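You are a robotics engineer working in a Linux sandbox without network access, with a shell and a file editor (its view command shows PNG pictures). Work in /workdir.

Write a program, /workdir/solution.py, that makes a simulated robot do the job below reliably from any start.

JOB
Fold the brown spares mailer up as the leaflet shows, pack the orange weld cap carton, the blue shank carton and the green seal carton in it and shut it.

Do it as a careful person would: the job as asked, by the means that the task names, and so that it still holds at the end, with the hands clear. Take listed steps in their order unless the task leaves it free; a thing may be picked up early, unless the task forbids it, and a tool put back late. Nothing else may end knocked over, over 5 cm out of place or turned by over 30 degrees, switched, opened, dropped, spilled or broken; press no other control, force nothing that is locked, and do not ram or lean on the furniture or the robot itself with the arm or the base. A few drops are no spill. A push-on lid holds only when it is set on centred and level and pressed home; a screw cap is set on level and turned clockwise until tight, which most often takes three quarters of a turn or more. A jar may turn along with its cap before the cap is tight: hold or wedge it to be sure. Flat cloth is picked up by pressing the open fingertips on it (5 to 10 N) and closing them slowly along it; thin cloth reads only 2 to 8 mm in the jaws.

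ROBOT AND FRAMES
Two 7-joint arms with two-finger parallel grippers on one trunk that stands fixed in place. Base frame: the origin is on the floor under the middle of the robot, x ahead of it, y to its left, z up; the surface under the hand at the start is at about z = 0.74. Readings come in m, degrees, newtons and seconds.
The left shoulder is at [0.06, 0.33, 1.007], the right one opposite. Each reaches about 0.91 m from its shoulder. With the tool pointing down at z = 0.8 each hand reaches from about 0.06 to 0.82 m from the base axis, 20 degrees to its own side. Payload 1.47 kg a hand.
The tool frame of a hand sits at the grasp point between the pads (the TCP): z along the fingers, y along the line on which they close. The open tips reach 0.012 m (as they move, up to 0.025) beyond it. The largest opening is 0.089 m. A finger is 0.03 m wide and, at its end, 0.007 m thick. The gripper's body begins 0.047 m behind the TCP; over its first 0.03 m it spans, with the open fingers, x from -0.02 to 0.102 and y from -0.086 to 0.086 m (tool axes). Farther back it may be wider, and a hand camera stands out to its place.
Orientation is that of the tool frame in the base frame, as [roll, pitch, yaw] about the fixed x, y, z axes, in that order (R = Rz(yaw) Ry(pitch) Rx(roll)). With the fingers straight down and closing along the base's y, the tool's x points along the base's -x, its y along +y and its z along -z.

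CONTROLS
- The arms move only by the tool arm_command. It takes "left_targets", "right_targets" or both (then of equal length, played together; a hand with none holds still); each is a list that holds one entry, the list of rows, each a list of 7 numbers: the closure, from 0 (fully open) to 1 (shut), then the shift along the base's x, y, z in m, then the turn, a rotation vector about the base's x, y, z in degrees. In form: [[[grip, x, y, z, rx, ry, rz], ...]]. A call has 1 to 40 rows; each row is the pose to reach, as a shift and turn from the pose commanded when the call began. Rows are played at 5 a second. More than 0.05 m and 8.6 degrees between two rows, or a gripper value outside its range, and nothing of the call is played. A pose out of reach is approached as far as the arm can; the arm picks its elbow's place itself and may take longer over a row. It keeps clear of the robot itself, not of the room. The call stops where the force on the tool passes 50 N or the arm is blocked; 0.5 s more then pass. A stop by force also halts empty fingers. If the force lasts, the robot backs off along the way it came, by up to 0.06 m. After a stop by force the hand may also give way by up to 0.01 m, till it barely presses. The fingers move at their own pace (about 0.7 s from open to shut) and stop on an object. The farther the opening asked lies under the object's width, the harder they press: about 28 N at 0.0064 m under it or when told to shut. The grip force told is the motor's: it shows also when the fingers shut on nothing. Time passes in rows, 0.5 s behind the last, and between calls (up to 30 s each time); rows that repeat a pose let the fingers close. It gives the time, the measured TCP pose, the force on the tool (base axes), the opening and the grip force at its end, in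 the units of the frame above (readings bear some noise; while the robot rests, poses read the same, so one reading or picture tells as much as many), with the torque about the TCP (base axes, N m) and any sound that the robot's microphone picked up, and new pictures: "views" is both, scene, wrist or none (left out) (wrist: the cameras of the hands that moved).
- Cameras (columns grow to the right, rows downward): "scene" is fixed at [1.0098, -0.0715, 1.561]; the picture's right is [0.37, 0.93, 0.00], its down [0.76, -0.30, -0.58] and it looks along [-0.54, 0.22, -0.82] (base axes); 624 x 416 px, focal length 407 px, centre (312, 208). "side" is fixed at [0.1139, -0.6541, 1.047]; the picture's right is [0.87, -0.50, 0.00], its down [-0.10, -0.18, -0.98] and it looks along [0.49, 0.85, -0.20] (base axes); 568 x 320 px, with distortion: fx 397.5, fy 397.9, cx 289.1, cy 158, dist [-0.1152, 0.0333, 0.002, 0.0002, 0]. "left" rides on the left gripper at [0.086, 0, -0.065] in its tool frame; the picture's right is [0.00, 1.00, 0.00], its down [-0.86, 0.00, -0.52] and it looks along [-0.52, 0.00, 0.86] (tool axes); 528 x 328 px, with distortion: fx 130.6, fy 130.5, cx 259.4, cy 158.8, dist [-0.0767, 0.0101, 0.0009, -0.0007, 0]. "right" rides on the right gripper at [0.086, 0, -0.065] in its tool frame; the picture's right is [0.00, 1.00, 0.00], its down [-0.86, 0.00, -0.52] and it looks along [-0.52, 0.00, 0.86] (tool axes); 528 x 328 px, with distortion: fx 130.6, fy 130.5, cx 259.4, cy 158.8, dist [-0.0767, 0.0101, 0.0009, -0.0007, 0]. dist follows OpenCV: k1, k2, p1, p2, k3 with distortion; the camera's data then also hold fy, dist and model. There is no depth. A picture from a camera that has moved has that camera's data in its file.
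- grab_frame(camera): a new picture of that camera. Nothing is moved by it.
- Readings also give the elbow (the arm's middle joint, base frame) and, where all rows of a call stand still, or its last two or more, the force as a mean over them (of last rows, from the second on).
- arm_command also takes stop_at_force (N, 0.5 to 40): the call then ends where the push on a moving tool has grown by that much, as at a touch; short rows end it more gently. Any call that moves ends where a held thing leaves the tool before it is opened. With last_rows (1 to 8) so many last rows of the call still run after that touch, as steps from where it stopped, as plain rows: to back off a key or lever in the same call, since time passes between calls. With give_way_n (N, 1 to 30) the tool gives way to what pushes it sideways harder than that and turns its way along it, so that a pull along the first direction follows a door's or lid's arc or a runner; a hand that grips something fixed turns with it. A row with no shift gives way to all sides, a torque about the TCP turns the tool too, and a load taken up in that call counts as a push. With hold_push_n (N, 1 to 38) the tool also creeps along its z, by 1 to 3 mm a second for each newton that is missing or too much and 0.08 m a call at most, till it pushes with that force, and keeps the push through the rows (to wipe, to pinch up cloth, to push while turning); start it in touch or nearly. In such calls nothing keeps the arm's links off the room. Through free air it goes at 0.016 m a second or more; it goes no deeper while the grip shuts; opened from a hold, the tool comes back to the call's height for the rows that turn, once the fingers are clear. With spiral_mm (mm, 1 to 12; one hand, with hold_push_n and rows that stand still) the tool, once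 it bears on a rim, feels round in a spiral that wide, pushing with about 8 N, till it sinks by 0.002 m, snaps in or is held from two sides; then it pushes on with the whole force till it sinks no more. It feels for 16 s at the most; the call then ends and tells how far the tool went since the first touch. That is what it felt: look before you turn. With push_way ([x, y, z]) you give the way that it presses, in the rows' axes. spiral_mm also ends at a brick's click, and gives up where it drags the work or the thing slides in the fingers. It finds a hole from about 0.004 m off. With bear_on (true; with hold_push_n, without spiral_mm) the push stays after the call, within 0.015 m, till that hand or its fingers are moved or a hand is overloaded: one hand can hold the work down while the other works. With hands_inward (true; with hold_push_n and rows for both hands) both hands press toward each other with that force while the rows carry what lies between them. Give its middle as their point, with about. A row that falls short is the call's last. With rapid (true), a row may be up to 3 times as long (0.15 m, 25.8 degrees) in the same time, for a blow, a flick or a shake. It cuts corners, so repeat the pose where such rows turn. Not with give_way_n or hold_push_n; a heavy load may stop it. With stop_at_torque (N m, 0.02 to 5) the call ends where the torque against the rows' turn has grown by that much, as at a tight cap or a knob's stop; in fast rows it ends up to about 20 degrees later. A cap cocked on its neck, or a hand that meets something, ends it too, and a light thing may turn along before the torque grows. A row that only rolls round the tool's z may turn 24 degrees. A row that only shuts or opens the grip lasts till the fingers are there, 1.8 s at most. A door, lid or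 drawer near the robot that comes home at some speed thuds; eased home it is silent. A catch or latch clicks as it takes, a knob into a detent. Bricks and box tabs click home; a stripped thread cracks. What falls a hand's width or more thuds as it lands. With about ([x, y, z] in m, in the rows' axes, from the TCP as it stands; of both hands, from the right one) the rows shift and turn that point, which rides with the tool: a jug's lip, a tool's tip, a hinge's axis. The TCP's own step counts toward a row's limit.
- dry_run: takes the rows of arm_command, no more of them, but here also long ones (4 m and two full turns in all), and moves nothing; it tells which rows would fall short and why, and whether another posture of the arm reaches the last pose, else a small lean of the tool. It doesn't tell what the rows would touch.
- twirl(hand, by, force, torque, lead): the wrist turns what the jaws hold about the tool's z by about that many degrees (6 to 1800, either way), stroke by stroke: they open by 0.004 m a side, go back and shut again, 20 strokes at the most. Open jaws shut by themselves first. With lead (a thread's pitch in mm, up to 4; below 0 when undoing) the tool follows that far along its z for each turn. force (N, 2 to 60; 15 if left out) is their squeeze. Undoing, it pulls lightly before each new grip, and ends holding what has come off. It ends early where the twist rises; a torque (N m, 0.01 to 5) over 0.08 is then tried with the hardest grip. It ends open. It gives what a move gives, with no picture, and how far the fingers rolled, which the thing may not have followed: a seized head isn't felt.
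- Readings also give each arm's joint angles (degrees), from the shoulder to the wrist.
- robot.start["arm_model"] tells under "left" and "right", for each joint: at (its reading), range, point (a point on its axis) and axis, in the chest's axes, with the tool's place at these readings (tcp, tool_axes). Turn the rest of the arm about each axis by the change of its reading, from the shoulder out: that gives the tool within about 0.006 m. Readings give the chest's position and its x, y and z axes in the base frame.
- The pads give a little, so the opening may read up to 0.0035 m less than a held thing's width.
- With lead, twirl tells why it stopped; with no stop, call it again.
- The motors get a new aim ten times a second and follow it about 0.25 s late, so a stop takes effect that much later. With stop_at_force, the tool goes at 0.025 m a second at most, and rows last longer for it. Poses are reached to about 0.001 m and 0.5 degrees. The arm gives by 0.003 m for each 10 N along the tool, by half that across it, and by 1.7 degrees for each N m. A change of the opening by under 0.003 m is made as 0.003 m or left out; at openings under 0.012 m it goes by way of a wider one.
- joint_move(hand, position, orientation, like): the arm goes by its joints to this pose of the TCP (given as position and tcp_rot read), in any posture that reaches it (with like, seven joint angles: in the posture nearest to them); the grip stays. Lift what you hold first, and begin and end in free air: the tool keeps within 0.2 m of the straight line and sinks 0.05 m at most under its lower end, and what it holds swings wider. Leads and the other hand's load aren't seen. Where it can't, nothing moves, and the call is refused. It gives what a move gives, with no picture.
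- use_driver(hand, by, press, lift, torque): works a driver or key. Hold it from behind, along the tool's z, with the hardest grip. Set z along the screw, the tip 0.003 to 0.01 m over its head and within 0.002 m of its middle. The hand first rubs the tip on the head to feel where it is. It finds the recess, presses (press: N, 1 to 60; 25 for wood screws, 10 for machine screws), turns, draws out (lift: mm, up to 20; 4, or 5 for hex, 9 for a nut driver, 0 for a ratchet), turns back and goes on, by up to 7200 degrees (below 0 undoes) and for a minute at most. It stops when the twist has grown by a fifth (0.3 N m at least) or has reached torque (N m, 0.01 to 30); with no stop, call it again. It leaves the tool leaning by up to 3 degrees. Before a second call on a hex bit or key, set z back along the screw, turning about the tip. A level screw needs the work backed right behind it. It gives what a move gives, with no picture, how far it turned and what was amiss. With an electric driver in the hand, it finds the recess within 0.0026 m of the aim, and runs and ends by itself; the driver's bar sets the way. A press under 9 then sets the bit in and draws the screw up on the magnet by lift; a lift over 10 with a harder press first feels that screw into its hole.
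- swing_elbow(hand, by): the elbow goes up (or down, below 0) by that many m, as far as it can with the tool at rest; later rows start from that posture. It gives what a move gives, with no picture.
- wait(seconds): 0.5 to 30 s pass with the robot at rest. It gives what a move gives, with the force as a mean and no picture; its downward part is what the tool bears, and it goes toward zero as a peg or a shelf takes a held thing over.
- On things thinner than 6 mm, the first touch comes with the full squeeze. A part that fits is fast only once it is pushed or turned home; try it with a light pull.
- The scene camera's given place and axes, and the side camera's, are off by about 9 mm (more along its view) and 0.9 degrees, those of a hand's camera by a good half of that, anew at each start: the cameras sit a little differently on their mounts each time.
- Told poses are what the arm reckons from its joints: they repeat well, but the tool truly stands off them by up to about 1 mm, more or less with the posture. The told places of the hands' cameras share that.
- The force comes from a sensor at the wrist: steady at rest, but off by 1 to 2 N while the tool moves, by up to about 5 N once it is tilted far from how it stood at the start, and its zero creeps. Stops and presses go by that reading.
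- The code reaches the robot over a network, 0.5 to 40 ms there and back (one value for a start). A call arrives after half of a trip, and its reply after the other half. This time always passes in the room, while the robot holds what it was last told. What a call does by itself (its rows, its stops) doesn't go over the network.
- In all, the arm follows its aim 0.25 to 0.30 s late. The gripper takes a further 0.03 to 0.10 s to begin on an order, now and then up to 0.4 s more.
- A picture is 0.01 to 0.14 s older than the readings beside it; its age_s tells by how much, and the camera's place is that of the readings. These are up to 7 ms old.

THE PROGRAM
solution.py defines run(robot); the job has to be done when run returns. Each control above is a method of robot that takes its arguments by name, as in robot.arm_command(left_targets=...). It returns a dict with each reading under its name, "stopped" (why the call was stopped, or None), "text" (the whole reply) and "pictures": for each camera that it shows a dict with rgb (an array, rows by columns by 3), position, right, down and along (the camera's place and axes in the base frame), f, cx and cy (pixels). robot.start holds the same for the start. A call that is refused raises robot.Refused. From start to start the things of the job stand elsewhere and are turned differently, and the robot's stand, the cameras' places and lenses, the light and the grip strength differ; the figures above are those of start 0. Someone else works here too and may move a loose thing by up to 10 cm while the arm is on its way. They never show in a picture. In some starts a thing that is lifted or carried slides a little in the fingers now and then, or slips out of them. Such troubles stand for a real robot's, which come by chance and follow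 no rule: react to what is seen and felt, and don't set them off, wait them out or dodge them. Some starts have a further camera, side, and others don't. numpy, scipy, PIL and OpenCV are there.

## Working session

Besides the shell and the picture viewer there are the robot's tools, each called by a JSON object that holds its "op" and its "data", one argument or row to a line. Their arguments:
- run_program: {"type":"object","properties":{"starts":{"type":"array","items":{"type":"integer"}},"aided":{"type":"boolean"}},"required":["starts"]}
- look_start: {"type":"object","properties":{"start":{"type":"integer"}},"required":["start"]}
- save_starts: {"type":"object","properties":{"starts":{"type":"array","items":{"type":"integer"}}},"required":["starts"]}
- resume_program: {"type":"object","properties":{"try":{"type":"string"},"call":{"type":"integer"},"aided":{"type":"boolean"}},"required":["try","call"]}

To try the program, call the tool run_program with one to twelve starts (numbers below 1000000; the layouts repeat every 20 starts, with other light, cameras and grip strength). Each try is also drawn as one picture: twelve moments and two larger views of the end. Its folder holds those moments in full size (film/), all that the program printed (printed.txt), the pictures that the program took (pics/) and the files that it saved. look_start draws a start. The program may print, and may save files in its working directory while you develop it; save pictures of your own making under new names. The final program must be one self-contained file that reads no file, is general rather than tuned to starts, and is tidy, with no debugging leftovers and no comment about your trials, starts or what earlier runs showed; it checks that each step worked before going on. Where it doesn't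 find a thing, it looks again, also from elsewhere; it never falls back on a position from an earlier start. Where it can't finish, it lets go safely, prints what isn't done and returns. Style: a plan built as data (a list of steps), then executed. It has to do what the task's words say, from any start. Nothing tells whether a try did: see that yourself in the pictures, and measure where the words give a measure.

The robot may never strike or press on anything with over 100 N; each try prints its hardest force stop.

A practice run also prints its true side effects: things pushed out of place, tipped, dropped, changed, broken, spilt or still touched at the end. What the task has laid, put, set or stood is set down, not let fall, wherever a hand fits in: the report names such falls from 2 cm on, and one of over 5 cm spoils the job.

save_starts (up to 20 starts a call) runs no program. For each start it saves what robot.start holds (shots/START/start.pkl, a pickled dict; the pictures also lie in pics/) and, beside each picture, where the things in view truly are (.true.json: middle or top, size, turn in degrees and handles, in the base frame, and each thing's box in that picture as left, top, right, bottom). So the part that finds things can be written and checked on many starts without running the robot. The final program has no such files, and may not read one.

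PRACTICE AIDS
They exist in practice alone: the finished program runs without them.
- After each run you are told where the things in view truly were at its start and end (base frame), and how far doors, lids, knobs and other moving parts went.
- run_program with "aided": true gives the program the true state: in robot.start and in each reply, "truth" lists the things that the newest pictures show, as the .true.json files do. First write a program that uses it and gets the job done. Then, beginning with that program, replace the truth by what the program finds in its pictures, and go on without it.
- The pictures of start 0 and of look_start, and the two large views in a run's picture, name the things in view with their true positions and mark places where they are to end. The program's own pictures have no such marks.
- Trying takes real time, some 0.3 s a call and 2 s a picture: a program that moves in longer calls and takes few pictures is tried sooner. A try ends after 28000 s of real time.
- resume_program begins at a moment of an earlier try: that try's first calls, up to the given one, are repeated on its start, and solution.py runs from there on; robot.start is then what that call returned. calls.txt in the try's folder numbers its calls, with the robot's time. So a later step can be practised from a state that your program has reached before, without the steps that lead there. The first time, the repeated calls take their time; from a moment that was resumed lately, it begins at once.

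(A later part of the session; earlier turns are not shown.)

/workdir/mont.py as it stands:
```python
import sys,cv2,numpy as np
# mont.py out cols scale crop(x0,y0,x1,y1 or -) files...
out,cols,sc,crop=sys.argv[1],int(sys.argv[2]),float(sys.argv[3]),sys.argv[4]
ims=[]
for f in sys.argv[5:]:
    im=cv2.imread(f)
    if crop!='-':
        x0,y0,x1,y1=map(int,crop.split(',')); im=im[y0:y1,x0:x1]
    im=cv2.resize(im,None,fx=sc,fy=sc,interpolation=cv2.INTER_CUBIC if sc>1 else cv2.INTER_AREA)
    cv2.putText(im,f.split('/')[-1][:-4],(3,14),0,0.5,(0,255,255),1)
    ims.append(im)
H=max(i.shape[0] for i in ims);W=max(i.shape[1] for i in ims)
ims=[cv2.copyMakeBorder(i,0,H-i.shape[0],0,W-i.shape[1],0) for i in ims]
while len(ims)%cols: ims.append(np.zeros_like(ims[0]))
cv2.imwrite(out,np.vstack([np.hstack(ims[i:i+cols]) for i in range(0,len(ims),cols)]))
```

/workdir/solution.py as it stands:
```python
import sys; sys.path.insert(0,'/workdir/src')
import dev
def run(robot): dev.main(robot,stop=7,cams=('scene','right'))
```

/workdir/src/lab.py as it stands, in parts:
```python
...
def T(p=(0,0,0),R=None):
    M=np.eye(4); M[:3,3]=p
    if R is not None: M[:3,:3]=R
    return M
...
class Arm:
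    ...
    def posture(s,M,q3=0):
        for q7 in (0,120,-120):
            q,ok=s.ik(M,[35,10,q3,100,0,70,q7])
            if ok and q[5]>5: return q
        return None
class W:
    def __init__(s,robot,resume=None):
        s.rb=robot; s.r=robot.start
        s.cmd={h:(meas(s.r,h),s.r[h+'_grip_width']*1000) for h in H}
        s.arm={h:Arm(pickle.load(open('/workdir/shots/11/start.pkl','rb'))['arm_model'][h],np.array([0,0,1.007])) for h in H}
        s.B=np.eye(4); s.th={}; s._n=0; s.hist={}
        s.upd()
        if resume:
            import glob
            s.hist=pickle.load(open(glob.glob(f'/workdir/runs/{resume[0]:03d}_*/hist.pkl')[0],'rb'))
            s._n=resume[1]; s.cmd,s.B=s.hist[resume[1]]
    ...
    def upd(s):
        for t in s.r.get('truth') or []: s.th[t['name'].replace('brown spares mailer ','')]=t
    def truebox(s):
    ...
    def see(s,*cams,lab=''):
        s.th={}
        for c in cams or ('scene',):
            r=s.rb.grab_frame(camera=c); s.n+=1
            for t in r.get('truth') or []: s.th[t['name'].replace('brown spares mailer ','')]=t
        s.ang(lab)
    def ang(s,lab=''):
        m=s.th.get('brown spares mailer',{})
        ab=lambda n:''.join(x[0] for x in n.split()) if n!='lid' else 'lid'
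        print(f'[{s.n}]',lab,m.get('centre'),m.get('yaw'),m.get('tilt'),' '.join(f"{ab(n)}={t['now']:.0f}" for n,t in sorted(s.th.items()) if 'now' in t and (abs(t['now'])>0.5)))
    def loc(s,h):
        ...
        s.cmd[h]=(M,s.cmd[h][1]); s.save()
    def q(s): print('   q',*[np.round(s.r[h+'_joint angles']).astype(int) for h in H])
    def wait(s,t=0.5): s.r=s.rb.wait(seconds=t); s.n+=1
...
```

```bash
cd /workdir; cat > src/motion.py <<'E'
import re

import cv2
import numpy as np
from scipy.spatial.transform import Rotation

HANDS = ('left', 'right')
OPEN = 88.8
TO_BASE = np.array([[0., 1, 0], [-1, 0, 0], [0, 0, 1]])


class Trouble(Exception):
    """A step did not work."""


def cos_sin(degrees):
    return np.array([np.cos(np.radians(degrees)), np.sin(np.radians(degrees))])


def turned(points, degrees):
    c, s = cos_sin(degrees)
    return np.asarray(points, float) @ np.array([[c, s], [-s, c]])


def wrap(degrees, period=360):
    return (degrees + period / 2) % period - period / 2


def attitude(cam, lean):
    """Tool axes: fingers down, camera toward azimuth cam, body leaning by the vector lean."""
    tilt = Rotation.from_rotvec([-lean[1], lean[0], 0], degrees=True)
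    return (tilt * Rotation.from_euler('z', cam, degrees=True)).as_matrix() * [1, -1, -1]


def tip_reach(width):
    """How far the finger tips stand beyond the TCP at this opening."""
    return np.sqrt(55 ** 2 - (width / 2 - 9) ** 2) - 29.9


def pose(x, y, z, cam, lean=(0, 0), width=0):
    """A hand's pose: the point midway between its tips, its attitude and its opening."""
    return np.array([x, y, z, cam, *lean, width], float)


def standing(x, y, z, cam, lean=(0, 0), width=0):
    """The pose whose lowest tip corner is at height z."""
    up = np.abs(attitude(cam, lean)[2])
    return pose(x, y, z + 15 * up[0] + (width / 2 + 7) * up[1], cam, lean, width)


def shifted(p, x=0, y=0, z=0, width=None):
    q = p + [x, y, z, 0, 0, 0, 0]
    q[6] = p[6] if width is None else width
    return q


def mirrored(p, side):
    """A pose written for the right side of the box, on the side +1 (right) or -1 (left)."""
    return p if side > 0 else p * [-1, 1, 1, -1, -1, 1, 1] + [0, 0, 0, 180, 0, 0, 0]


def placed(p, frame):
    """A pose given in a frame (x, y, yaw), in the table's frame."""
    return np.array([*(turned(p[:2], frame[2]) + frame[:2]), p[2], p[3] + frame[2],
                     *turned(p[4:6], frame[2]), p[6]])


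def inverse(frame):
    return np.array([*-turned(frame[:2], -frame[2]), -frame[2]])


class Arms:
    """Moves the hands through poses in the table's frame: mm, x to the right, y ahead, z from the top."""

    def __init__(self, robot):
        self.robot = robot
        self.reply = robot.start
        self.top = 740.
        self.aim = {h: self.measured(h, 270 if h == 'right' else -90) for h in HANDS}

    def tcp(self, p):
        axes = TO_BASE @ attitude(p[3], p[4:6])
        return (TO_BASE @ p[:3] + [0, 0, self.top] - axes[:, 2] * tip_reach(p[6])) / 1000, axes

    def width(self, hand):
        return self.reply[hand + '_grip_width'] * 1000

    def force(self, hand):
        return TO_BASE.T @ self.reply.get(hand + '_mean force', self.reply[hand + '_ft_force'])

    def measured(self, hand, cam=None, width=None):
        cam = self.aim[hand][3] if cam is None else cam
        width = self.width(hand) if width is None else width
        axes = TO_BASE.T @ Rotation.from_euler('xyz', self.reply[hand + '_tcp_rot'], degrees=True).as_matrix()
        tip = TO_BASE.T @ self.reply[hand + '_position'] * 1000 + axes[:, 2] * tip_reach(width)
        out = np.hypot(*axes[:2, 2])
        lean = -axes[:2, 2] * np.degrees(np.arctan2(out, -axes[2, 2])) / max(out, 1e-9)
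        flat = attitude(0, lean).T @ axes[:, 0]
        return pose(*tip - [0, 0, self.top], cam + wrap(np.degrees(np.arctan2(-flat[1], flat[0])) - cam), lean, width)

    def rows(self, paths, speed, hold):
        count = max(map(len, paths.values()))
        paths = {h: np.array([self.aim[h], *p, *[p[-1]] * (count - len(p))]) for h, p in paths.items()}
        rows = {h: [] for h in paths}
        for i in range(count):
            steps = [p[i + 1] - p[i] for p in paths.values()]
            n = max(max(np.linalg.norm(d[:3]) * 5 / speed, (abs(d[3]) + np.hypot(*d[4:6])) / 8) for d in steps)
            for h, p in paths.items():
                rows[h] += list(np.linspace(p[i], p[i + 1], max(1, int(np.ceil(n))) + 1)[1:])
        return {h: r + r[-1:] * hold for h, r in rows.items()}

    def command(self, hand, rows):
        start, start_axes = self.tcp(self.aim[hand])
        out = []
        for p in rows:
            point, axes = self.tcp(p)
            turn = Rotation.from_matrix(axes @ start_axes.T).as_rotvec(degrees=True)
            out.append([float(np.clip(1 - p[6] / OPEN, 0, 1)), *(point - start).tolist(), *turn.tolist()])
        return [out]

    def move(self, paths, speed=200, hold=0, feel=None):
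        """Plays the hands' paths together. With feel (N), ends at a touch and tells whether there was one."""
        rows = self.rows(paths, speed, hold)
        resting = {h: self.aim[h] for h in HANDS if h not in rows}
        options = {} if feel is None else {'stop_at_force': feel}
        while True:
            batch = {h: r[:40] for h, r in rows.items()}
            done = len(next(iter(batch.values())))
            self.reply = self.robot.arm_command(
                **{h + '_targets': self.command(h, r) for h, r in batch.items()}, **options)
            stopped = self.reply['stopped']
            if stopped or any(np.linalg.norm(self.measured(h, width=r[-1][6])[:3] - r[-1][:3]) > 16
                              for h, r in batch.items()):
                self.aim = {h: self.measured(h, batch[h][done // 2][3] if h in batch else None,
                                             self.aim[h][6] if feel or h not in batch else None) for h in HANDS}
                if stopped and feel:
                    return True
                if not stopped or 'held thing' not in stopped:
                    raise Trouble(f'a hand did not get where it was sent ({stopped})')
                done = max(1, int(re.search(r'row (\d+)', stopped).group(1)) - 1)
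                rows.update({h: [p] * len(next(iter(rows.values()))) for h, p in resting.items()})
            else:
                self.aim.update({h: r[-1] for h, r in batch.items()})
            rows = {h: r[done:] for h, r in rows.items()}
            if not next(iter(rows.values())):
                return False

    def swing(self, hand, p):
        """Goes by the joints to a pose in free air, with the elbow up and the wrist untwisted."""
        side = 1 if hand == 'right' else -1
        bearing = np.degrees(np.arctan2(330 - side * p[0], p[1] - 60))
        roll = wrap(bearing + (90 - p[3]) * side)
        point, axes = self.tcp(shifted(p, width=self.aim[hand][6]))
        self.reply = self.robot.joint_move(
            hand=hand, position=point.tolist(), like=[float(bearing), 0, 0, 115, 0, 70, float(roll)],
            orientation=Rotation.from_matrix(axes).as_euler('xyz', degrees=True).tolist())
        self.aim[hand] = shifted(p, width=self.aim[hand][6])
E
cat > src/fold.py <<'E'
from motion import *

CARD = 2.5
HINGE_Z = 1.4
BASE_X, BASE_Y = 93.3, 54.1
WALL = 50.5
EAR_X = 90.
OVERHANG = 13.


def lifting(angle, length, lean, width, depth=9):
    """Where the tips of a hand leaning by lean stand (outward, up; from the hinge) to hold a panel at angle.

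    An open hand works with the pad of its lower finger, a shut one with the back of its upper finger."""
    along, normal = cos_sin(angle), cos_sin(angle - 90)
    shank, across = cos_sin(90 - lean), cos_sin(-lean)
    tip = length * along + CARD / 2 * normal - depth * (shank if angle < 90 - lean else along)
    tip += normal * max(0, -(7 if width else 14) * normal @ across)
    return tip + across * (-width / 2 if width else 7) + [0, HINGE_Z]


class Folder:
    def go(self, speed=200, hold=0, feel=None, side=1, **paths):
        """Moves hands in the box's frame. For side -1, paths and hands are mirrored."""
        paths = {h if side > 0 else HANDS[h == 'left']:
                 [placed(mirrored(p, side), self.box) for p in np.atleast_2d(path)] for h, path in paths.items()}
        return self.arms.move(paths, speed, hold, feel)

    def aim(self, hand, side=1):
        return mirrored(placed(self.arms.aim[hand if side > 0 else HANDS[hand == 'left']], inverse(self.box)), side)

    def rise(self, hand, z, side=1):
        p = self.aim(hand, side)
        return shifted(p, z=max(0, z - p[2]))

    def hold_down(self, p, side=1):
        """Presses the left hand (mirrored: the right) on the card with its tips."""
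        self.go(left=shifted(p, z=25), side=side)
        self.go(left=[shifted(p, z=4), shifted(p, z=-11)], speed=40, hold=1, side=side)

    def hold_chain(self, side):
        self.hold_down(standing(-176, 0, CARD, 180, (-20, 0), 70), side)

    def home(self):
        self.arms.swing('left', pose(-250, 400, 260, 180))
        self.arms.swing('right', pose(250, 400, 260, 0))
        self.arms.move({h: [shifted(self.arms.aim[h], width=0)] for h in HANDS})

    def steer(self, corner, frames):
        """Cages the flat blank between a finger in one of its corners and one in the opposite, and slides it."""
        def fingers(frame, play, z):
            c, s = np.abs(cos_sin(frame[2]))
            spot = turned(corner * np.array([140.5 + play + 15 * c + 7 * s, 54 + play + 15 * s + 7 * c]), frame[2])
            return pose(*(frame[:2] - spot), z, 180), pose(*(frame[:2] + spot), z, 0)

        def play(stations, speed):
            self.arms.move(dict(zip(HANDS, map(list, zip(*stations)))), speed)

        play([fingers(frames[0], 14, 70), fingers(frames[0], 14, 10)], 200)
        play([fingers(frames[0], 14, 0), fingers(frames[0], 0.7, 0)], 40)
        play([fingers(f, 0.7, 0) for f in frames], 80)
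        play([fingers(frames[-1], 6, 0), fingers(frames[-1], 8, 70)], 150)
        self.box = frames[-1]

    def place_blank(self):
        goal = np.array([-30, self.edge + BASE_Y + WALL - OVERHANG, 0])
        middle = goal[:2] + [0, 44]
        yaw = self.box[2]
        frames = [self.box] + [np.array([*(middle - turned([0, 44], a)), a]) for a in np.linspace(yaw, 0, int(abs(yaw) / 5) + 2)]
        self.steer(np.array([1, -np.sign(yaw)]), frames)

    def front_path(self, angles, hinge, length, x, lean, width):
        return [pose(x, hinge - out, up, 0, (0, -lean), width)
                for out, up in (lifting(a, length, lean, width) for a in angles)]

    def crease_back(self):
        """Holds the back wall down and tips the base up by its overhanging front edge."""
        def tipped(*angles):
            return self.front_path(angles, BASE_Y, 2 * BASE_Y + WALL, 55, 35, 30)

        hook = tipped(0)[0]
        holder = standing(-30, 96, CARD, 90, (0, 28), OPEN)
        self.go(left=shifted(holder, z=60), right=shifted(hook, y=-14, z=50))
        self.hold_down(holder)
        self.go(right=[shifted(hook, y=-12, z=-2), shifted(hook, z=-1)], speed=60)
        self.go(right=tipped(*range(0, 89, 4)), speed=100)
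        self.note('tipped')
        self.go(right=tipped(*range(84, 35, -6)))
        self.go(left=[shifted(holder, z=30), pose(-30, 85, 120, 90, (0, 5), OPEN)])
        self.note('holder off')
        self.go(right=tipped(*range(32, -1, -4)), speed=100)

    def crease_front(self):
        def raised(*angles):
            return self.front_path(angles, -BASE_Y, WALL, 55, 35, 30)

        self.hold_down(standing(-35, 12, CARD, 90, (0, -3), OPEN))
        self.go(right=raised(*range(0, 101, 5)), speed=50)
        self.note('raised')
        back = raised(85, 70, 55, 42)
        self.go(right=back + [shifted(back[-1], y=-20, z=22), shifted(back[-1], y=-20, z=110)])
        self.go(left=self.rise('left', 130))

    def stand_back(self):
        def pushed(angle, reach):
            out, up = reach * cos_sin(angle) + CARD / 2 * cos_sin(angle - 90)
            out, up = (out + 7, up - 20) if angle <= 90 else (out - 7 if angle > 180 else out + 7, up)
            return pose(-20, BASE_Y + out, HINGE_Z + up, 0)

        self.go(left=pose(-190, 0, 130, 180, (-20, 0), 70), right=pose(30, -60, 200, 0))
        self.hold_chain(1)
        up = [pushed(a, 200) for a in range(40, 91, 10)]
        over = [pushed(a, 180) for a in range(100, 151, 10)] + [pushed(153, 130), pushed(155, 80), pushed(158, 44)]
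        self.go(right=[pose(-20, 230, 200, 0), shifted(up[0], y=20)])
        self.go(right=up + over, speed=150)
        self.go(right=pushed(174, 44), speed=40, hold=1)
        self.note('pressed')
        self.go(right=over[::-1] + [up[-1], up[-2], shifted(up[-2], y=10, z=60)])

    def stand_front(self):
        path = self.front_path([*range(45, 166, 10), 174], -BASE_Y, WALL, -40, 25, 0)
        self.go(right=[pose(-20, -130, 230, 0), shifted(path[0], y=-20, z=40), shifted(path[0], y=-15)])
        self.go(right=path, speed=60, hold=1)
        self.note('pressed')
        self.go(right=path[:1:-1] + [shifted(path[2], y=-15, z=60)], speed=120)

    def fold_ears(self, side):
        def pushed(end, angle, lean):
            along, normal = cos_sin(angle) * [1, -end], cos_sin(angle - 90) * [1, -end]
            thick = np.abs(normal @ attitude(0, lean)[:2, :2]) @ [15, 7] + CARD / 2
            return pose(*([EAR_X, end * BASE_Y] + 35 * along + thick * normal), 24, 0, lean)

        if side < 0:
            self.go(right=self.rise('right', 110, side), side=side)
            self.go(left=pose(-190, 0, 110, 180, (-20, 0), 70), right=pose(150, -80, 110, 0), side=side)
            self.hold_chain(side)
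        angles = [-15, *range(0, 166, 15)]
        front = [pushed(-1, a, (0, 0)) for a in angles]
        back = [pushed(1, a, (np.interp(a, [30, 150], [38, 0]), np.interp(a, [0, 120], [0, -32]))) for a in angles]
        for path, way_in, way_out in ((front, [shifted(front[0], y=-8, z=70)], [shifted(front[4], x=8, z=60)]),
                                      (back, [shifted(back[0], x=50, y=-70, z=50), shifted(back[0], x=50, y=8, z=45)],
                                       [shifted(back[4], x=40, z=60)])):
            self.go(right=way_in + [path[0]], side=side)
            self.go(right=path, speed=70, hold=1, side=side)
            self.note('pressed')
            self.go(right=path[:3:-1] + way_out, side=side)

    def roll_side(self, side):
        def tilted(angle):
            out, up = turned([200 - 45, 22], angle)
            return pose(out - 200, -BASE_Y, up, 180, (-angle, 0))

        def pushed(hinge, length, angle, lean):
            out, up = np.add(hinge, lifting(angle, length, lean, 0, 13))
            return pose(out, -10, up, 270, (lean, -8))

        grip = tilted(0)
        self.go(left=self.rise('left', 110, side), right=self.rise('right', 110, side), side=side)
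        start = pushed((BASE_X, 0), 106.7, 15, 40)
        self.go(left=shifted(grip, z=90, width=36), right=shifted(start, x=35, z=70), side=side)
        self.go(left=shifted(grip, width=36), right=shifted(start, x=35), side=side)
        self.go(left=grip, hold=3, side=side)
        self.note('pinched')
        self.go(left=tilted(5), speed=50, side=side)
        self.go(right=start, speed=80, side=side)
        self.note('under')
        self.go(left=shifted(grip, z=-1), speed=50, side=side)
        self.go(right=[pushed((BASE_X, 0), 106.7, a, np.interp(a, [50, 95], [40, 10])) for a in range(20, 96, 5)], speed=90, side=side)
        self.note('upright')
        self.go(right=[pushed((BASE_X - 3, 51), 50, a, np.interp(a, [105, 150], [10, 0])) for a in range(105, 181, 15)], speed=70, side=side)
        self.note('over')
        self.go(right=pose(82, -10, 52, 270, (0, -8), 46), hold=2, side=side)
        self.go(right=pose(82, -10, 22, 270, (0, -8), 46), speed=40, side=side)
        self.note('down')
        self.go(right=[pose(86, -10, 18, 270, (0, -8), 28), pose(90, -10, 18, 270, (0, -8), 0)], speed=10, hold=3, side=side)
        self.note('shut')
        self.go(right=pose(90, -10, 18, 270, (0, -8), 30), hold=2, side=side)
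        self.go(left=shifted(grip, width=30), hold=2, side=side)
        self.go(left=self.rise('left', 110, side), right=self.rise('right', 110, side), side=side)


PLAN = [
    ('home',), ('locate',), ('place_blank',), ('crease_back',), ('crease_front',), ('stand_back',), ('stand_front',),
    ('fold_ears', 1), ('fold_ears', -1), ('roll_side', -1), ('roll_side', 1),
]
E
cat > src/dev.py <<'E'
import sys,os,glob,pickle,builtins,traceback
import numpy as np
from motion import *
import fold
np.set_printoptions(precision=1,suppress=True,linewidth=200)
_f=open('log.txt','a')
def print(*a): builtins.print(*a,file=_f,flush=True)
EDGE={11:313}
class Rb:
    def __init__(s,rb,n): s.rb=rb; s.n=n; s.start=rb.start; s.Refused=rb.Refused; s.truth={}; s.take(rb.start)
    def take(s,r):
        for t in r.get('truth') or []: s.truth[t['name'].replace('brown spares mailer ','')]=t
    def __getattr__(s,k):
        def f(**kw):
            s.n+=1; r=getattr(s.rb,k)(**kw)
            if k=='grab_frame': s.take(r)
            for l in r['text'].split('\n'):
                if 'sound' in l or 'heard' in l or 'short' in l: print('  !',s.n,l[:200])
            if r.get('stopped'): print('  stop',s.n,r['stopped'][:150])
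            return r
        return f
class Dev(fold.Folder):
    cams=('scene',); quiet=()
    def see(s,cams=None):
        s.rb.truth={}
        for c in cams or s.cams: s.rb.grab_frame(camera=c)
    def tbox(s):
        m=s.rb.truth['brown spares mailer']; return np.array([-m['centre'][1]*1000,m['centre'][0]*1000,wrap(m['yaw']+90)])
    def locate(s):
        s.see(('scene',)); s.box=s.tbox(); s.edge=313
    def note(s,lab,cams=None):
        if s.step in s.quiet and lab!='end': return
        s.see(cams); A=s.arms
        ab=lambda n:''.join(x[0] for x in n.split()) if n!='lid' else 'lid'
        m=s.rb.truth.get('brown spares mailer'); o=''
        if m and hasattr(s,'box'): o=f"d{s.tbox()-s.box} t{m['tilt']}"
        print(f'[{s.rb.n}]',lab,o,' '.join(f"{ab(n)}={t['now']:.0f}" for n,t in sorted(s.rb.truth.items()) if 'now' in t and abs(t['now'])>1.5),'|',
          *[f"{h[0]} e{A.measured(h,width=A.aim[h][6])[:3]-A.aim[h][:3]} F{A.force(h)} w{A.width(h):.0f} q3={A.reply[h+'_joint angles'][2]:.0f}" for h in HANDS])
def main(robot,resume=None,stop=99,cls=Dev,plan=None,**kw):
    plan=plan or fold.PLAN
    j=cls(); k0=0; hist={}; j.rb=Rb(robot,0); j.arms=Arms(j.rb)
    if resume:
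        hist=pickle.load(open(glob.glob(f'/workdir/runs/{resume[0]:03d}_*/hist.pkl')[0],'rb')); k0=resume[1]
        j.rb.n,a,d=hist[k0]; j.__dict__.update(d); j.arms.__dict__.update(a)
    j.__dict__.update(kw)
    for k,(name,*args) in enumerate(plan):
        if k<k0: continue
        hist[k]=pickle.loads(pickle.dumps((j.rb.n,{a:b for a,b in j.arms.__dict__.items() if a in('aim','top')},{a:b for a,b in j.__dict__.items() if a not in('rb','arms','cams','quiet')})))
        pickle.dump(hist,open('hist.pkl','wb'))
        print(f'== {k} {name} {args} @{j.rb.n}')
        if k>=stop: break
        j.step=name
        try: getattr(j,name)(*args)
        except Exception as e:
            print(traceback.format_exc(-3)[-600:]); print(*[np.round(j.arms.reply[h+'_joint angles']) for h in HANDS]); j.quiet=(); j.note('fail',('scene','left','right')); return
        if k>1: j.note('end')
E
cat > D <<'E'
#!/bin/bash
# D "args of dev.main"
printf "import sys; sys.path.insert(0,'/workdir/src')\nimport dev\ndef run(robot): dev.main(robot,$1)\n" > /workdir/solution.py
E
chmod +x D; ./D "stop=7,cams=('scene','right')"
cd src; python3 -c "
from motion import *
import pickle
class R: start=pickle.load(open('../shots/11/start.pkl','rb'))
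a=Arms(R); print(a.aim, a.tcp(a.aim['right']))
p=pose(10,300,50,30,(20,-30),40); t,ax=a.tcp(p); a.reply=dict(right_position=t,right_tcp_rot=Rotation.from_matrix(ax).as_euler('xyz',degrees=True),right_grip_width=.04); print(a.measured('right',0))
from lab import Arm,T
for h,p in (('left',pose(-250,400,260,180)),('right',pose(250,400,260,0)),('left',pose(-250,400,260,90)),('right',pose(100,400,260,270))):
    t,ax=a.tcp(p); side=1 if h=='right' else -1
    b=np.degrees(np.arctan2(330 - side * p[0], p[1] - 60))
    print(Arm(R.start['arm_model'][h],np.array([0,0,1.007])).posture(T(t*1000,ax)), b, wrap(b+(90-p[3])*side))
"
```

```text
{'left': array([-3.41000000e+02,  5.61300000e+02,  2.42506770e+02, -8.99000000e+01,
        8.59297750e-22,  1.49975902e-24,  8.88000000e+01]), 'right': array([ 1.03400000e+02,  4.51300000e+02,  2.57006770e+02,  2.70000000e+02,
       -8.59299058e-22,  1.05233784e-37,  8.88000000e+01])} (array([ 0.4513, -0.1034,  1.0092]), array([[-1.00000000e+00,  2.22044605e-16, -2.93873588e-39],
       [ 2.22044605e-16,  1.00000000e+00, -1.49975978e-23],
       [ 0.00000000e+00, -1.49975978e-23, -1.00000000e+00]]))
[ 10. 300.  50.  30.  20. -30.  40.]
[ 13.3 -25.2   0.  131.8   0.   73.5 103.3] 13.240519915187205 103.24051991518718
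[ 13.3 -25.2   0.  131.8   0.   73.4 103.3] 13.240519915187205 103.24051991518718
[ 13.2 -25.2   0.  131.7   0.   73.5  13.2] 13.240519915187205 13.240519915187207
[  34.1  -13.1    0.   121.2   -0.    71.8 -145.9] 34.07719528013074 -145.92280471986925
```

{"op": "run_program", "data": {
  "starts": [11],
  "aided": true
}}

```text
start 11: the program ran to its end; ended at 85 s after 51 calls; force stops 0; side effects: spares mailer left inner is still touched; picture: runs/028_start11/film.png
truly, at the start (base frame, m): brown spares mailer middle [0.445, 0.05, 0.741], turned -99.0 degrees; orange weld cap carton middle [0.409, 0.374, 0.753], turned 71.0 degrees; brown spares mailer inside top [0.449, 0.05, 0.743], turned -99.0 degrees; blue shank carton middle [0.387, -0.355, 0.753], turned 2.0 degrees; green seal carton middle [0.615, 0.353, 0.75], turned -17.0 degrees; brown spares mailer right wall top middle [0.422, -0.096, 0.741], turned to 0.0 degrees (shut 90.0, open 0.0); brown spares mailer right inner wall middle [0.418, -0.124, 0.741], turned to 0.0 degrees (shut 90.0, open 0.0); brown spares mailer right outer wall middle [0.427, -0.067, 0.741], turned to -0.0 degrees (shut 90.0, open 0.0); brown spares mailer right back ear middle [0.505, -0.074, 0.741], turned to 0.0 degrees (shut 90.0, open 0.0); brown spares mailer right front ear middle [0.35, -0.049, 0.741], turned to -0.0 degrees (shut 90.0, open 0.0); brown spares mailer left inner wall middle [0.473, 0.224, 0.741], turned to 0.0 degrees (shut 90.0, open 0.0); brown spares mailer right lid wing middle [0.586, -0.074, 0.741], turned to 0.0 degrees (shut 90.0, open 0.0); brown spares mailer left wall top middle [0.468, 0.196, 0.741], turned to 0.0 degrees (shut 90.0, open 0.0); brown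 spares mailer back wall middle [0.524, 0.038, 0.741], turned to -0.0 degrees (shut 90.0, open 0.0); brown spares mailer left back ear middle [0.54, 0.15, 0.741], turned to 0.0 degrees (shut 90.0, open 0.0); brown spares mailer left outer wall middle [0.464, 0.168, 0.741], turned to -0.0 degrees (shut 90.0, open 0.0)
truly, at the end (base frame, m): brown spares mailer middle [0.413, 0.031, 0.742], turned -90.0 degrees; orange weld cap carton middle [0.409, 0.374, 0.753], turned 71.0 degrees; brown spares mailer inside top [0.417, 0.031, 0.743], turned -90.0 degrees; blue shank carton middle [0.387, -0.355, 0.753], turned 2.0 degrees; green seal carton middle [0.615, 0.353, 0.75], turned -17.0 degrees; brown spares mailer left inner wall middle [0.412, 0.207, 0.741], turned to 0.0 degrees (shut 90.0, open 0.0); brown spares mailer left wall top middle [0.412, 0.179, 0.741], turned to -0.0 degrees (shut 90.0, open 0.0); brown spares mailer left outer wall middle [0.413, 0.15, 0.742], turned to -0.0 degrees (shut 90.0, open 0.0); brown spares mailer left front ear middle [0.334, 0.144, 0.742], turned to 0.2 degrees (shut 90.0, open 0.0); brown spares mailer left back ear middle [0.491, 0.145, 0.742], turned to 0.1 degrees (shut 90.0, open 0.0); brown spares mailer front wall middle [0.334, 0.03, 0.742], turned to 0.0 degrees (shut 90.0, open 0.0); brown spares mailer left lid wing middle [0.571, 0.132, 0.742], turned to 0.2 degrees (shut 90.0, open 0.0); brown spares mailer right front ear middle [0.336, -0.083, 0.742], turned to 0.0 degrees (shut 90.0, open 0.0); brown spares mailer back wall middle [0.493, 0.031, 0.742], turned to -0.0 degrees (shut 90.0, open 0.0); brown spares mailer right outer wall middle [0.414, -0.088, 0.742], turned to 0.0 degrees (shut 90.0, open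 0.0); brown spares mailer lid middle [0.571, 0.032, 0.742], turned to 0.0 degrees (shut 90.0, open 0.0)
truly, parts that move: brown spares mailer right wall top turns from 90 (shut) to 0 (open) degrees: 0 at the start, 0 to 0 on the way, 0 at the end; brown spares mailer right inner wall turns from 90 (shut) to 0 (open) degrees: 0 at the start, 0 to 0 on the way, 0 at the end; brown spares mailer right outer wall turns from 90 (shut) to 0 (open) degrees: -0 at the start, -0 to -0 on the way, 0 at the end; brown spares mailer right back ear turns from 90 (shut) to 0 (open) degrees: 0 at the start, 0 to 0 on the way, 0 at the end; brown spares mailer right front ear turns from 90 (shut) to 0 (open) degrees: -0 at the start, -0 to -0 on the way, 0 at the end; brown spares mailer left inner wall turns from 90 (shut) to 0 (open) degrees: 0 at the start, 0 to 0 on the way, 0 at the end; brown spares mailer right lid wing turns from 90 (shut) to 0 (open) degrees: 0 at the start, 0 to 0 on the way, 0 at the end; brown spares mailer left wall top turns from 90 (shut) to 0 (open) degrees: 0 at the start, 0 to 0 on the way, -0 at the end
```

```bash
cd /workdir; ./L
```

```text
== 0 home [] @0
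== 1 locate [] @3
== 2 place_blank [] @4
[10] end d[-2. 4.4 0.] t0 | l e[0.4 -0.5 0.5] F[0.5 -0.1 0.4] w0 q3=9 r e[0.3 -1. 0.2] F[-0.2 -0.2 -0.2] w0 q3=9
== 3 crease_back [] @10
[17] tipped d[-1. 6.4 0.] t0 | l e[2. 1.2 10.3] F[-3.7 -7.4 21.8] w89 q3=13 r e[-0.3 -0.8 0.6] F[-1.3 0.2 -0.3] w30 q3=82
[21] holder off d[-1. 6.4 0.] t0 | l e[-0.2 -0. 0.] F[0.5 -0.1 0.2] w89 q3=13 r e[0.3 0.1 0.2] F[-0.9 -0.1 -0.4] w30 q3=82
[24] end d[-1. 7.4 0.] t0 | l e[-0. 0.1 -0.1] F[0.3 -0.5 0.2] w89 q3=13 r e[-0.9 -2. 2.2] F[-0.6 -3.9 6.6] w31 q3=113
== 4 crease_front [] @24
[29] raised d[-1. 8.4 0.] t0 | l e[1.9 0.4 10.2] F[-3.7 -6.2 23.5] w89 q3=11 r e[-0. -0.9 0.7] F[-1. 0.4 -0.5] w30 q3=102
[33] end d[-1. 8.4 0.] t0 | l e[-0.2 -0.9 -0.4] F[0.3 0.1 -0.5] w89 q3=14 r e[-0. -0.3 -0.6] F[-0.9 0.2 -0.4] w30 q3=68
== 5 stand_back [] @33
[41] pressed d[-1. 8.4 0.] t0 | l e[0.3 1.5 9.1] F[0. -4.9 25.9] w74 q3=2 r e[-0.1 -0.2 0.5] F[0. 0.2 0.2] w0 q3=43
[44] end d[-1. 8.4 0.] t0 | l e[0.3 1.5 9.1] F[0. -4.7 26.] w74 q3=2 r e[0.1 -0.1 0.2] F[0.3 0.2 0.1] w0 q3=52
== 6 stand_front [] @44
[48] pressed d[-1. 8.4 0.] t0 | l e[0.3 1.5 9.1] F[0.1 -5.2 26.1] w74 q3=2 r e[-0.3 0.4 -0.4] F[-0.5 0.3 0.1] w0 q3=128
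[51] end d[-1. 8.4 0.] t0 | l e[0.3 1.5 9.1] F[-0.4 -5. 25.5] w74 q3=2 r e[0.2 -0.3 -0.] F[-0.5 0.7 -0.2] w0 q3=98
== 7 fold_ears [1] @51
```

```bash
cd /workdir; ls runs/028_start11/pics | grep png | tr '\n' ' '; python3 mont.py v/m.png 3 1 - $(ls runs/028_start11/pics/*.png | sed -n '6,11p')
```

```text
000_left.png 000_right.png 000_scene.png 000_side.png 006_scene.png 012_scene.png 013_right.png 021_scene.png 022_right.png 025_scene.png 026_right.png 028_scene.png 029_right.png 034_scene.png 035_right.png 038_scene.png 039_right.png 049_scene.png 050_right.png 052_scene.png 053_right.png 057_scene.png 058_right.png 060_scene.png 061_right.png 
```

View /workdir/v/m.png

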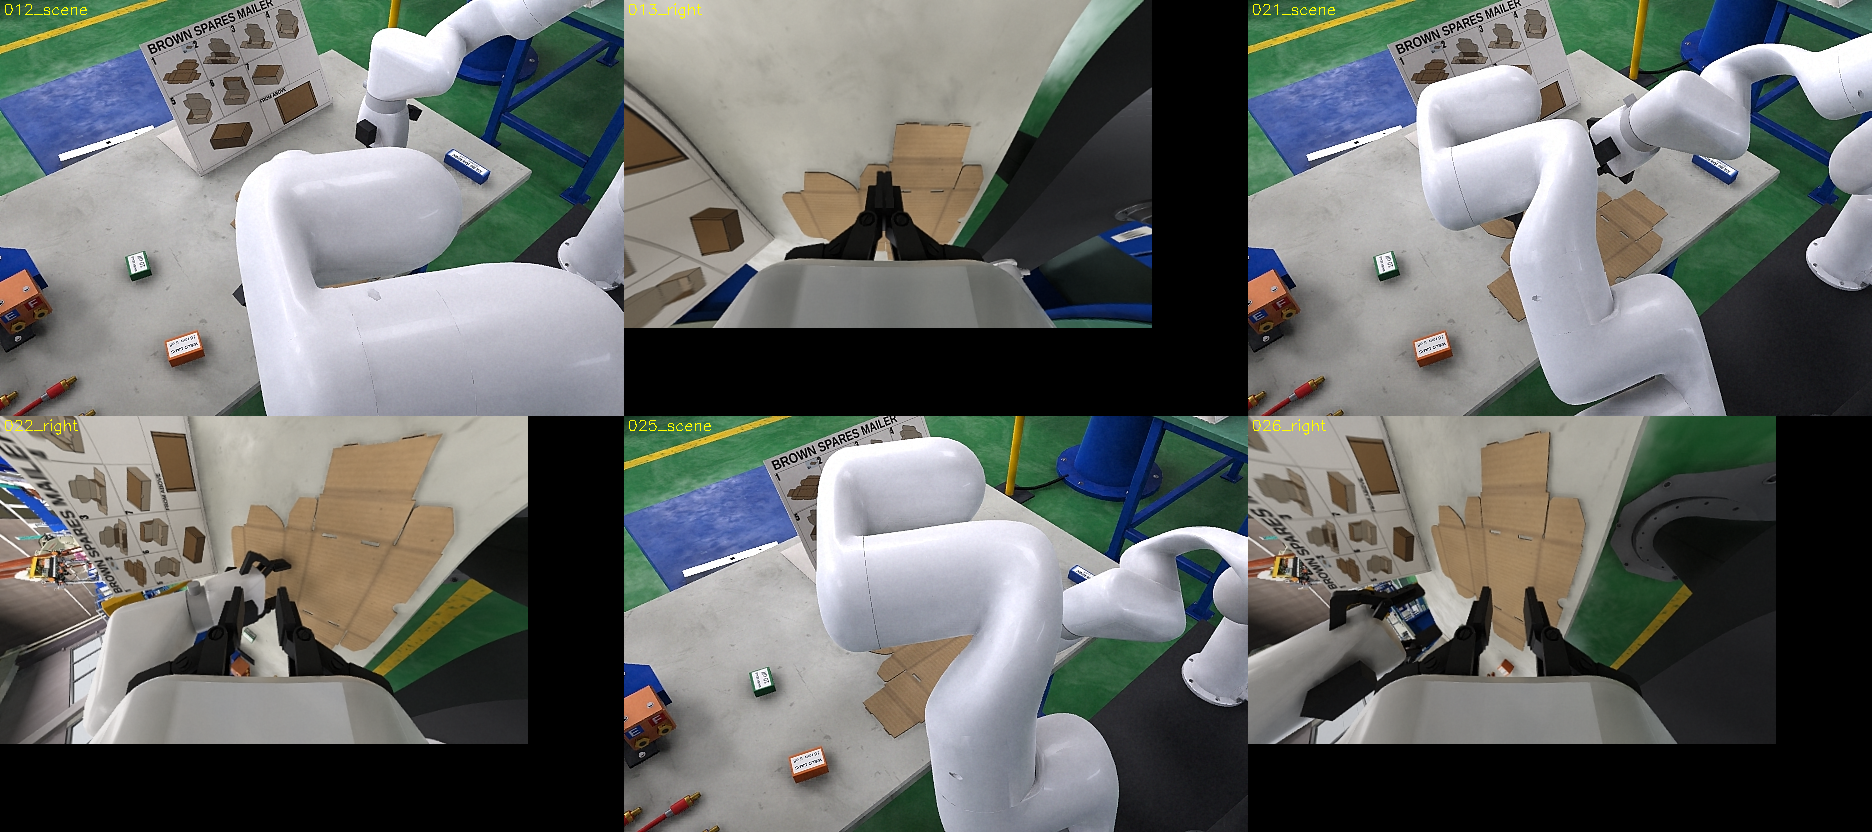

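```bash
cd /workdir; python3 - <<'E'
import re
s=open('src/fold.py').read()
s=s.replace("OVERHANG = 13.","OVERHANG = 20.")
s=s.replace("width, depth=9):","width, depth):")
s=s.replace("""(lifting(a, length, lean, width) for a in angles)]""","""(lifting(a, length, lean, width, np.interp(a, [30, 90], [16, 11])) for a in angles)]""")
s=s.replace("""        self.go(left=[shifted(p, z=4), shifted(p, z=-11)], speed=40, hold=1, side=side)""",
"""        inward = placed(mirrored(pose(-330, 60, 0, 0), side), inverse(self.box))[:2] * [side, 1] - p[:2]
        self.go(left=[shifted(p, z=4), p, shifted(p, *3.5 * inward / np.hypot(*inward), -11)], speed=40, hold=1, side=side)""")
s=s.replace("shifted(hook, y=-14, z=50)","shifted(hook, y=-20, z=50)").replace("[shifted(hook, y=-12, z=-2), shifted(hook, z=-1)]","[shifted(hook, y=-18, z=-2), shifted(hook, z=-1)]")
s=s.replace("54 + play + 15 * s","52 + play + 15 * s")
open('src/fold.py','w').write(s)
E
./D "stop=7,cams=('right',)"
```

```text
(no output)
```

{"op": "run_program", "data": {
  "starts": [11],
  "aided": true
}}

```text
start 11: the program ran to its end; ended at 84 s after 41 calls; force stops 0; side effects: spares mailer left inner is still touched; picture: runs/029_start11/film.png
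truly, at the start (base frame, m): brown spares mailer middle [0.445, 0.05, 0.741], turned -99.0 degrees; orange weld cap carton middle [0.409, 0.374, 0.753], turned 71.0 degrees; brown spares mailer inside top [0.449, 0.05, 0.743], turned -99.0 degrees; blue shank carton middle [0.387, -0.355, 0.753], turned 2.0 degrees; green seal carton middle [0.615, 0.353, 0.75], turned -17.0 degrees; brown spares mailer right wall top middle [0.422, -0.096, 0.741], turned to 0.0 degrees (shut 90.0, open 0.0); brown spares mailer right inner wall middle [0.418, -0.124, 0.741], turned to 0.0 degrees (shut 90.0, open 0.0); brown spares mailer right outer wall middle [0.427, -0.067, 0.741], turned to -0.0 degrees (shut 90.0, open 0.0); brown spares mailer right back ear middle [0.505, -0.074, 0.741], turned to 0.0 degrees (shut 90.0, open 0.0); brown spares mailer right front ear middle [0.35, -0.049, 0.741], turned to -0.0 degrees (shut 90.0, open 0.0); brown spares mailer left inner wall middle [0.473, 0.224, 0.741], turned to 0.0 degrees (shut 90.0, open 0.0); brown spares mailer right lid wing middle [0.586, -0.074, 0.741], turned to 0.0 degrees (shut 90.0, open 0.0); brown spares mailer left wall top middle [0.468, 0.196, 0.741], turned to 0.0 degrees (shut 90.0, open 0.0); brown spares mailer back wall middle [0.524, 0.038, 0.741], turned to -0.0 degrees (shut 90.0, open 0.0); brown spares mailer left back ear middle [0.54, 0.15, 0.741], turned to 0.0 degrees (shut 90.0, open 0.0); brown spares mailer left outer wall middle [0.464, 0.168, 0.741], turned to -0.0 degrees (shut 90.0, open 0.0)
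truly, at the end (base frame, m): brown spares mailer middle [0.403, 0.032, 0.742], turned -90.0 degrees; orange weld cap carton middle [0.409, 0.374, 0.753], turned 71.0 degrees; brown spares mailer inside top [0.407, 0.032, 0.743], turned -90.0 degrees; blue shank carton middle [0.387, -0.355, 0.753], turned 2.0 degrees; green seal carton middle [0.615, 0.353, 0.75], turned -17.0 degrees; brown spares mailer left inner wall middle [0.402, 0.208, 0.741], turned to 0.0 degrees (shut 90.0, open 0.0); brown spares mailer left wall top middle [0.402, 0.18, 0.741], turned to -0.0 degrees (shut 90.0, open 0.0); brown spares mailer left outer wall middle [0.402, 0.151, 0.741], turned to -0.0 degrees (shut 90.0, open 0.0); brown spares mailer left front ear middle [0.324, 0.145, 0.742], turned to 0.0 degrees (shut 90.0, open 0.0); brown spares mailer left back ear middle [0.48, 0.146, 0.742], turned to 0.1 degrees (shut 90.0, open 0.0); brown spares mailer front wall middle [0.324, 0.032, 0.742], turned to 0.0 degrees (shut 90.0, open 0.0); brown spares mailer left lid wing middle [0.561, 0.134, 0.742], turned to 0.2 degrees (shut 90.0, open 0.0); brown spares mailer right front ear middle [0.325, -0.082, 0.742], turned to 0.0 degrees (shut 90.0, open 0.0); brown spares mailer back wall middle [0.483, 0.033, 0.742], turned to -0.0 degrees (shut 90.0, open 0.0); brown spares mailer right outer wall middle [0.404, -0.087, 0.742], turned to 0.1 degrees (shut 90.0, open 0.0); brown spares mailer lid middle [0.56, 0.033, 0.742], turned to -0.0 degrees (shut 90.0, open 0.0)
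truly, parts that move: brown spares mailer right wall top turns from 90 (shut) to 0 (open) degrees: 0 at the start, 0 to 0 on the way, 0 at the end; brown spares mailer right inner wall turns from 90 (shut) to 0 (open) degrees: 0 at the start, 0 to 0 on the way, 0 at the end; brown spares mailer right outer wall turns from 90 (shut) to 0 (open) degrees: -0 at the start, -0 to 0.2 on the way, 0.1 at the end; brown spares mailer right back ear turns from 90 (shut) to 0 (open) degrees: 0 at the start, 0 to 0 on the way, 0 at the end; brown spares mailer right front ear turns from 90 (shut) to 0 (open) degrees: -0 at the start, -0 to -0 on the way, 0 at the end; brown spares mailer left inner wall turns from 90 (shut) to 0 (open) degrees: 0 at the start, 0 to 0 on the way, 0 at the end; brown spares mailer right lid wing turns from 90 (shut) to 0 (open) degrees: 0 at the start, 0 to 0 on the way, 0 at the end; brown spares mailer left wall top turns from 90 (shut) to 0 (open) degrees: 0 at the start, 0 to 0 on the way, -0 at the end
```

```bash
cd /workdir; ./L
```

```text
== 0 home [] @0
== 1 locate [] @3
== 2 place_blank [] @4
[9] end d[0. 0.4 1.] t0 | l e[-0.1 -0.2 -0.5] F[0.1 -0.3 -0.4] w0 q3=9 r e[0.2 -0.3 -0.1] F[0. -0.1 -0.2] w0 q3=9
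== 3 crease_back [] @9
[15] tipped d[0. 0.4 1.] t0 | l e[2. 3. 10.3] F[-2.8 -5.5 21.7] w89 q3=13 r e[0.2 0. 0.9] F[-0.9 0. -0.3] w30 q3=81
[18] holder off d[0. -0.6 1.] t0 | l e[-0.4 -0.8 0.1] F[0.4 -0.2 0.3] w89 q3=13 r e[-0. -0.1 0.2] F[-0.6 0.2 -0.4] w30 q3=84
[20] end d[-1. 6.4 0.] t0 | l e[-0.3 -0.7 -0.1] F[0.6 -0.3 0.4] w89 q3=13 r e[-0.9 -0.9 1.5] F[-1.3 -2.1 4.2] w32 q3=116
== 4 crease_front [] @20
[24] raised d[-1. 6.4 0.] t0 | l e[2.8 2.5 10.4] F[-2.3 -2.5 22.] w89 q3=11 r e[-0.2 -0.5 0.6] F[-1. 0.3 -0.7] w30 q3=101
[27] end d[-2. 5.4 0.] t0 | l e[-0.2 -1.4 -0.2] F[0.1 -0.4 -0.8] w89 q3=14 r e[-0.3 -0.5 0.7] F[-1. 0.4 -0.2] w30 q3=69
== 5 stand_back [] @27
[34] pressed d[-2. 5.4 0.] t0 | l e[2. 3.7 9.6] F[3.3 -2.5 22.7] w73 q3=2 r e[0.1 0.4 0.9] F[-0.2 -0.2 0.] w0 q3=43
[36] end d[-2. 5.4 0.] t0 | l e[1.9 3.7 9.5] F[3.3 -3.3 22.9] w73 q3=2 r e[0.4 -0.3 0.5] F[0.4 0.4 -0.1] w0 q3=52
== 6 stand_front [] @36
[39] pressed d[-2. 5.4 0.] t0 | l e[1.9 3.7 9.5] F[3.3 -2.7 22.5] w73 q3=2 r e[-0.9 0.1 0.8] F[-0.4 0.2 -0.2] w0 q3=128
[41] end d[-2. 5.4 0.] t0 | l e[1.9 3.7 9.5] F[3.4 -2.3 22.2] w73 q3=2 r e[-0.9 0.2 0.9] F[-0.3 0.2 -0.4] w0 q3=98
== 7 fold_ears [1] @41
```

```bash
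cd /workdir; cat runs/029_start11/calls.txt | cut -c1-260 | sed -n '9,22p'; python3 mont.py v/m.png 2 1.5 100,60,430,300 $(ls runs/029_start11/pics/*right.png | sed -n '4,5p')
```

```text
9 19.9 s grab_frame
10 23.7 s arm_command
11 24.6 s arm_command
12 26.6 s arm_command
13 28.7 s arm_command
14 33.9 s arm_command
15 33.9 s grab_frame
16 36.3 s arm_command
17 38.0 s arm_command
18 38.0 s grab_frame
19 40.3 s arm_command
20 40.4 s grab_frame
21 41.5 s arm_command
22 43.5 s arm_command
```

View /workdir/v/m.png

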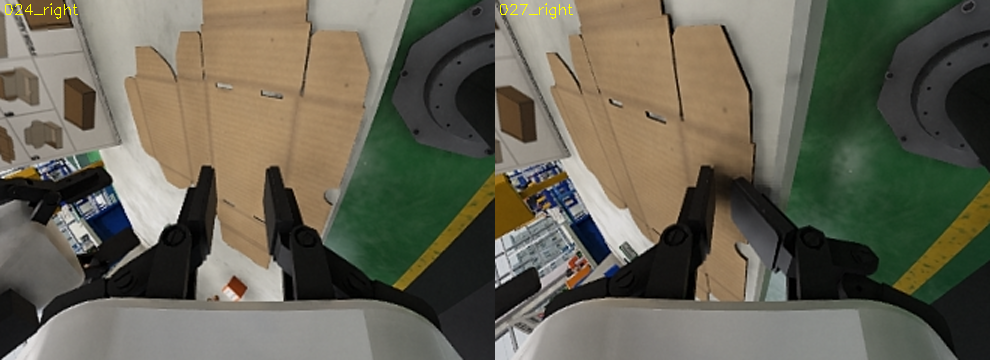

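```bash
cd /workdir; sed -i 's/s.edge=313/s.edge=291/' src/dev.py; ./D "stop=7,cams=('right',)"
```

```text
(no output)
```

{"op": "run_program", "data": {
  "starts": [11],
  "aided": true
}}

```text
start 11: the program ran to its end; ended at 85 s after 41 calls; force stops 0; side effects: spares mailer left inner is still touched; picture: runs/030_start11/film.png
truly, at the start (base frame, m): brown spares mailer middle [0.445, 0.05, 0.741], turned -99.0 degrees; orange weld cap carton middle [0.409, 0.374, 0.753], turned 71.0 degrees; brown spares mailer inside top [0.449, 0.05, 0.743], turned -99.0 degrees; blue shank carton middle [0.387, -0.355, 0.753], turned 2.0 degrees; green seal carton middle [0.615, 0.353, 0.75], turned -17.0 degrees; brown spares mailer right wall top middle [0.422, -0.096, 0.741], turned to 0.0 degrees (shut 90.0, open 0.0); brown spares mailer right inner wall middle [0.418, -0.124, 0.741], turned to 0.0 degrees (shut 90.0, open 0.0); brown spares mailer right outer wall middle [0.427, -0.067, 0.741], turned to -0.0 degrees (shut 90.0, open 0.0); brown spares mailer right back ear middle [0.505, -0.074, 0.741], turned to 0.0 degrees (shut 90.0, open 0.0); brown spares mailer right front ear middle [0.35, -0.049, 0.741], turned to -0.0 degrees (shut 90.0, open 0.0); brown spares mailer left inner wall middle [0.473, 0.224, 0.741], turned to 0.0 degrees (shut 90.0, open 0.0); brown spares mailer right lid wing middle [0.586, -0.074, 0.741], turned to 0.0 degrees (shut 90.0, open 0.0); brown spares mailer left wall top middle [0.468, 0.196, 0.741], turned to 0.0 degrees (shut 90.0, open 0.0); brown spares mailer back wall middle [0.524, 0.038, 0.741], turned to -0.0 degrees (shut 90.0, open 0.0); brown spares mailer left back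 ear middle [0.54, 0.15, 0.741], turned to 0.0 degrees (shut 90.0, open 0.0); brown spares mailer left outer wall middle [0.464, 0.168, 0.741], turned to -0.0 degrees (shut 90.0, open 0.0)
truly, at the end (base frame, m): brown spares mailer middle [0.389, 0.03, 0.742], turned -85.0 degrees; orange weld cap carton middle [0.409, 0.374, 0.753], turned 71.0 degrees; brown spares mailer inside top [0.393, 0.031, 0.743], turned -85.0 degrees; blue shank carton middle [0.387, -0.355, 0.753], turned 2.0 degrees; green seal carton middle [0.615, 0.353, 0.75], turned -17.0 degrees; brown spares mailer left inner wall middle [0.374, 0.206, 0.741], turned to 0.1 degrees (shut 90.0, open 0.0); brown spares mailer left wall top middle [0.377, 0.178, 0.741], turned to -0.1 degrees (shut 90.0, open 0.0); brown spares mailer left outer wall middle [0.379, 0.149, 0.742], turned to -0.0 degrees (shut 90.0, open 0.0); brown spares mailer left front ear middle [0.319, 0.138, 0.765], turned to -0.8 degrees (shut 90.0, open 0.0); brown spares mailer left back ear middle [0.456, 0.15, 0.75], turned to 0.1 degrees (shut 90.0, open 0.0); brown spares mailer front wall middle [0.329, 0.025, 0.766], turned to 74.9 degrees (shut 90.0, open 0.0); brown spares mailer left lid wing middle [0.528, 0.143, 0.787], turned to 0.4 degrees (shut 90.0, open 0.0); brown spares mailer right front ear middle [0.338, -0.088, 0.765], turned to -0.8 degrees (shut 90.0, open 0.0); brown spares mailer back wall middle [0.467, 0.037, 0.75], turned to 19.6 degrees (shut 90.0, open 0.0); brown spares mailer right outer wall middle [0.399, -0.088, 0.742], turned to -0.0 degrees (shut 90.0, open 0.0); brown spares mailer lid middle [0.535, 0.043, 0.786], turned to 11.8 degrees (shut 90.0, open 0.0)
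truly, parts that move: brown spares mailer right wall top turns from 90 (shut) to 0 (open) degrees: 0 at the start, 0 to 0 on the way, 0 at the end; brown spares mailer right inner wall turns from 90 (shut) to 0 (open) degrees: 0 at the start, 0 to 0 on the way, -0 at the end; brown spares mailer right outer wall turns from 90 (shut) to 0 (open) degrees: -0 at the start, -0 to 0.1 on the way, -0 at the end; brown spares mailer right back ear turns from 90 (shut) to 0 (open) degrees: 0 at the start, 0 to 0 on the way, 0 at the end; brown spares mailer right front ear turns from 90 (shut) to 0 (open) degrees: -0 at the start, -8.9 to -0 on the way, -0.8 at the end; brown spares mailer left inner wall turns from 90 (shut) to 0 (open) degrees: 0 at the start, 0 to 0.1 on the way, 0.1 at the end; brown spares mailer right lid wing turns from 90 (shut) to 0 (open) degrees: 0 at the start, 0 to 0.1 on the way, 0.1 at the end; brown spares mailer left wall top turns from 90 (shut) to 0 (open) degrees: 0 at the start, -0.1 to 0 on the way, -0.1 at the end
```

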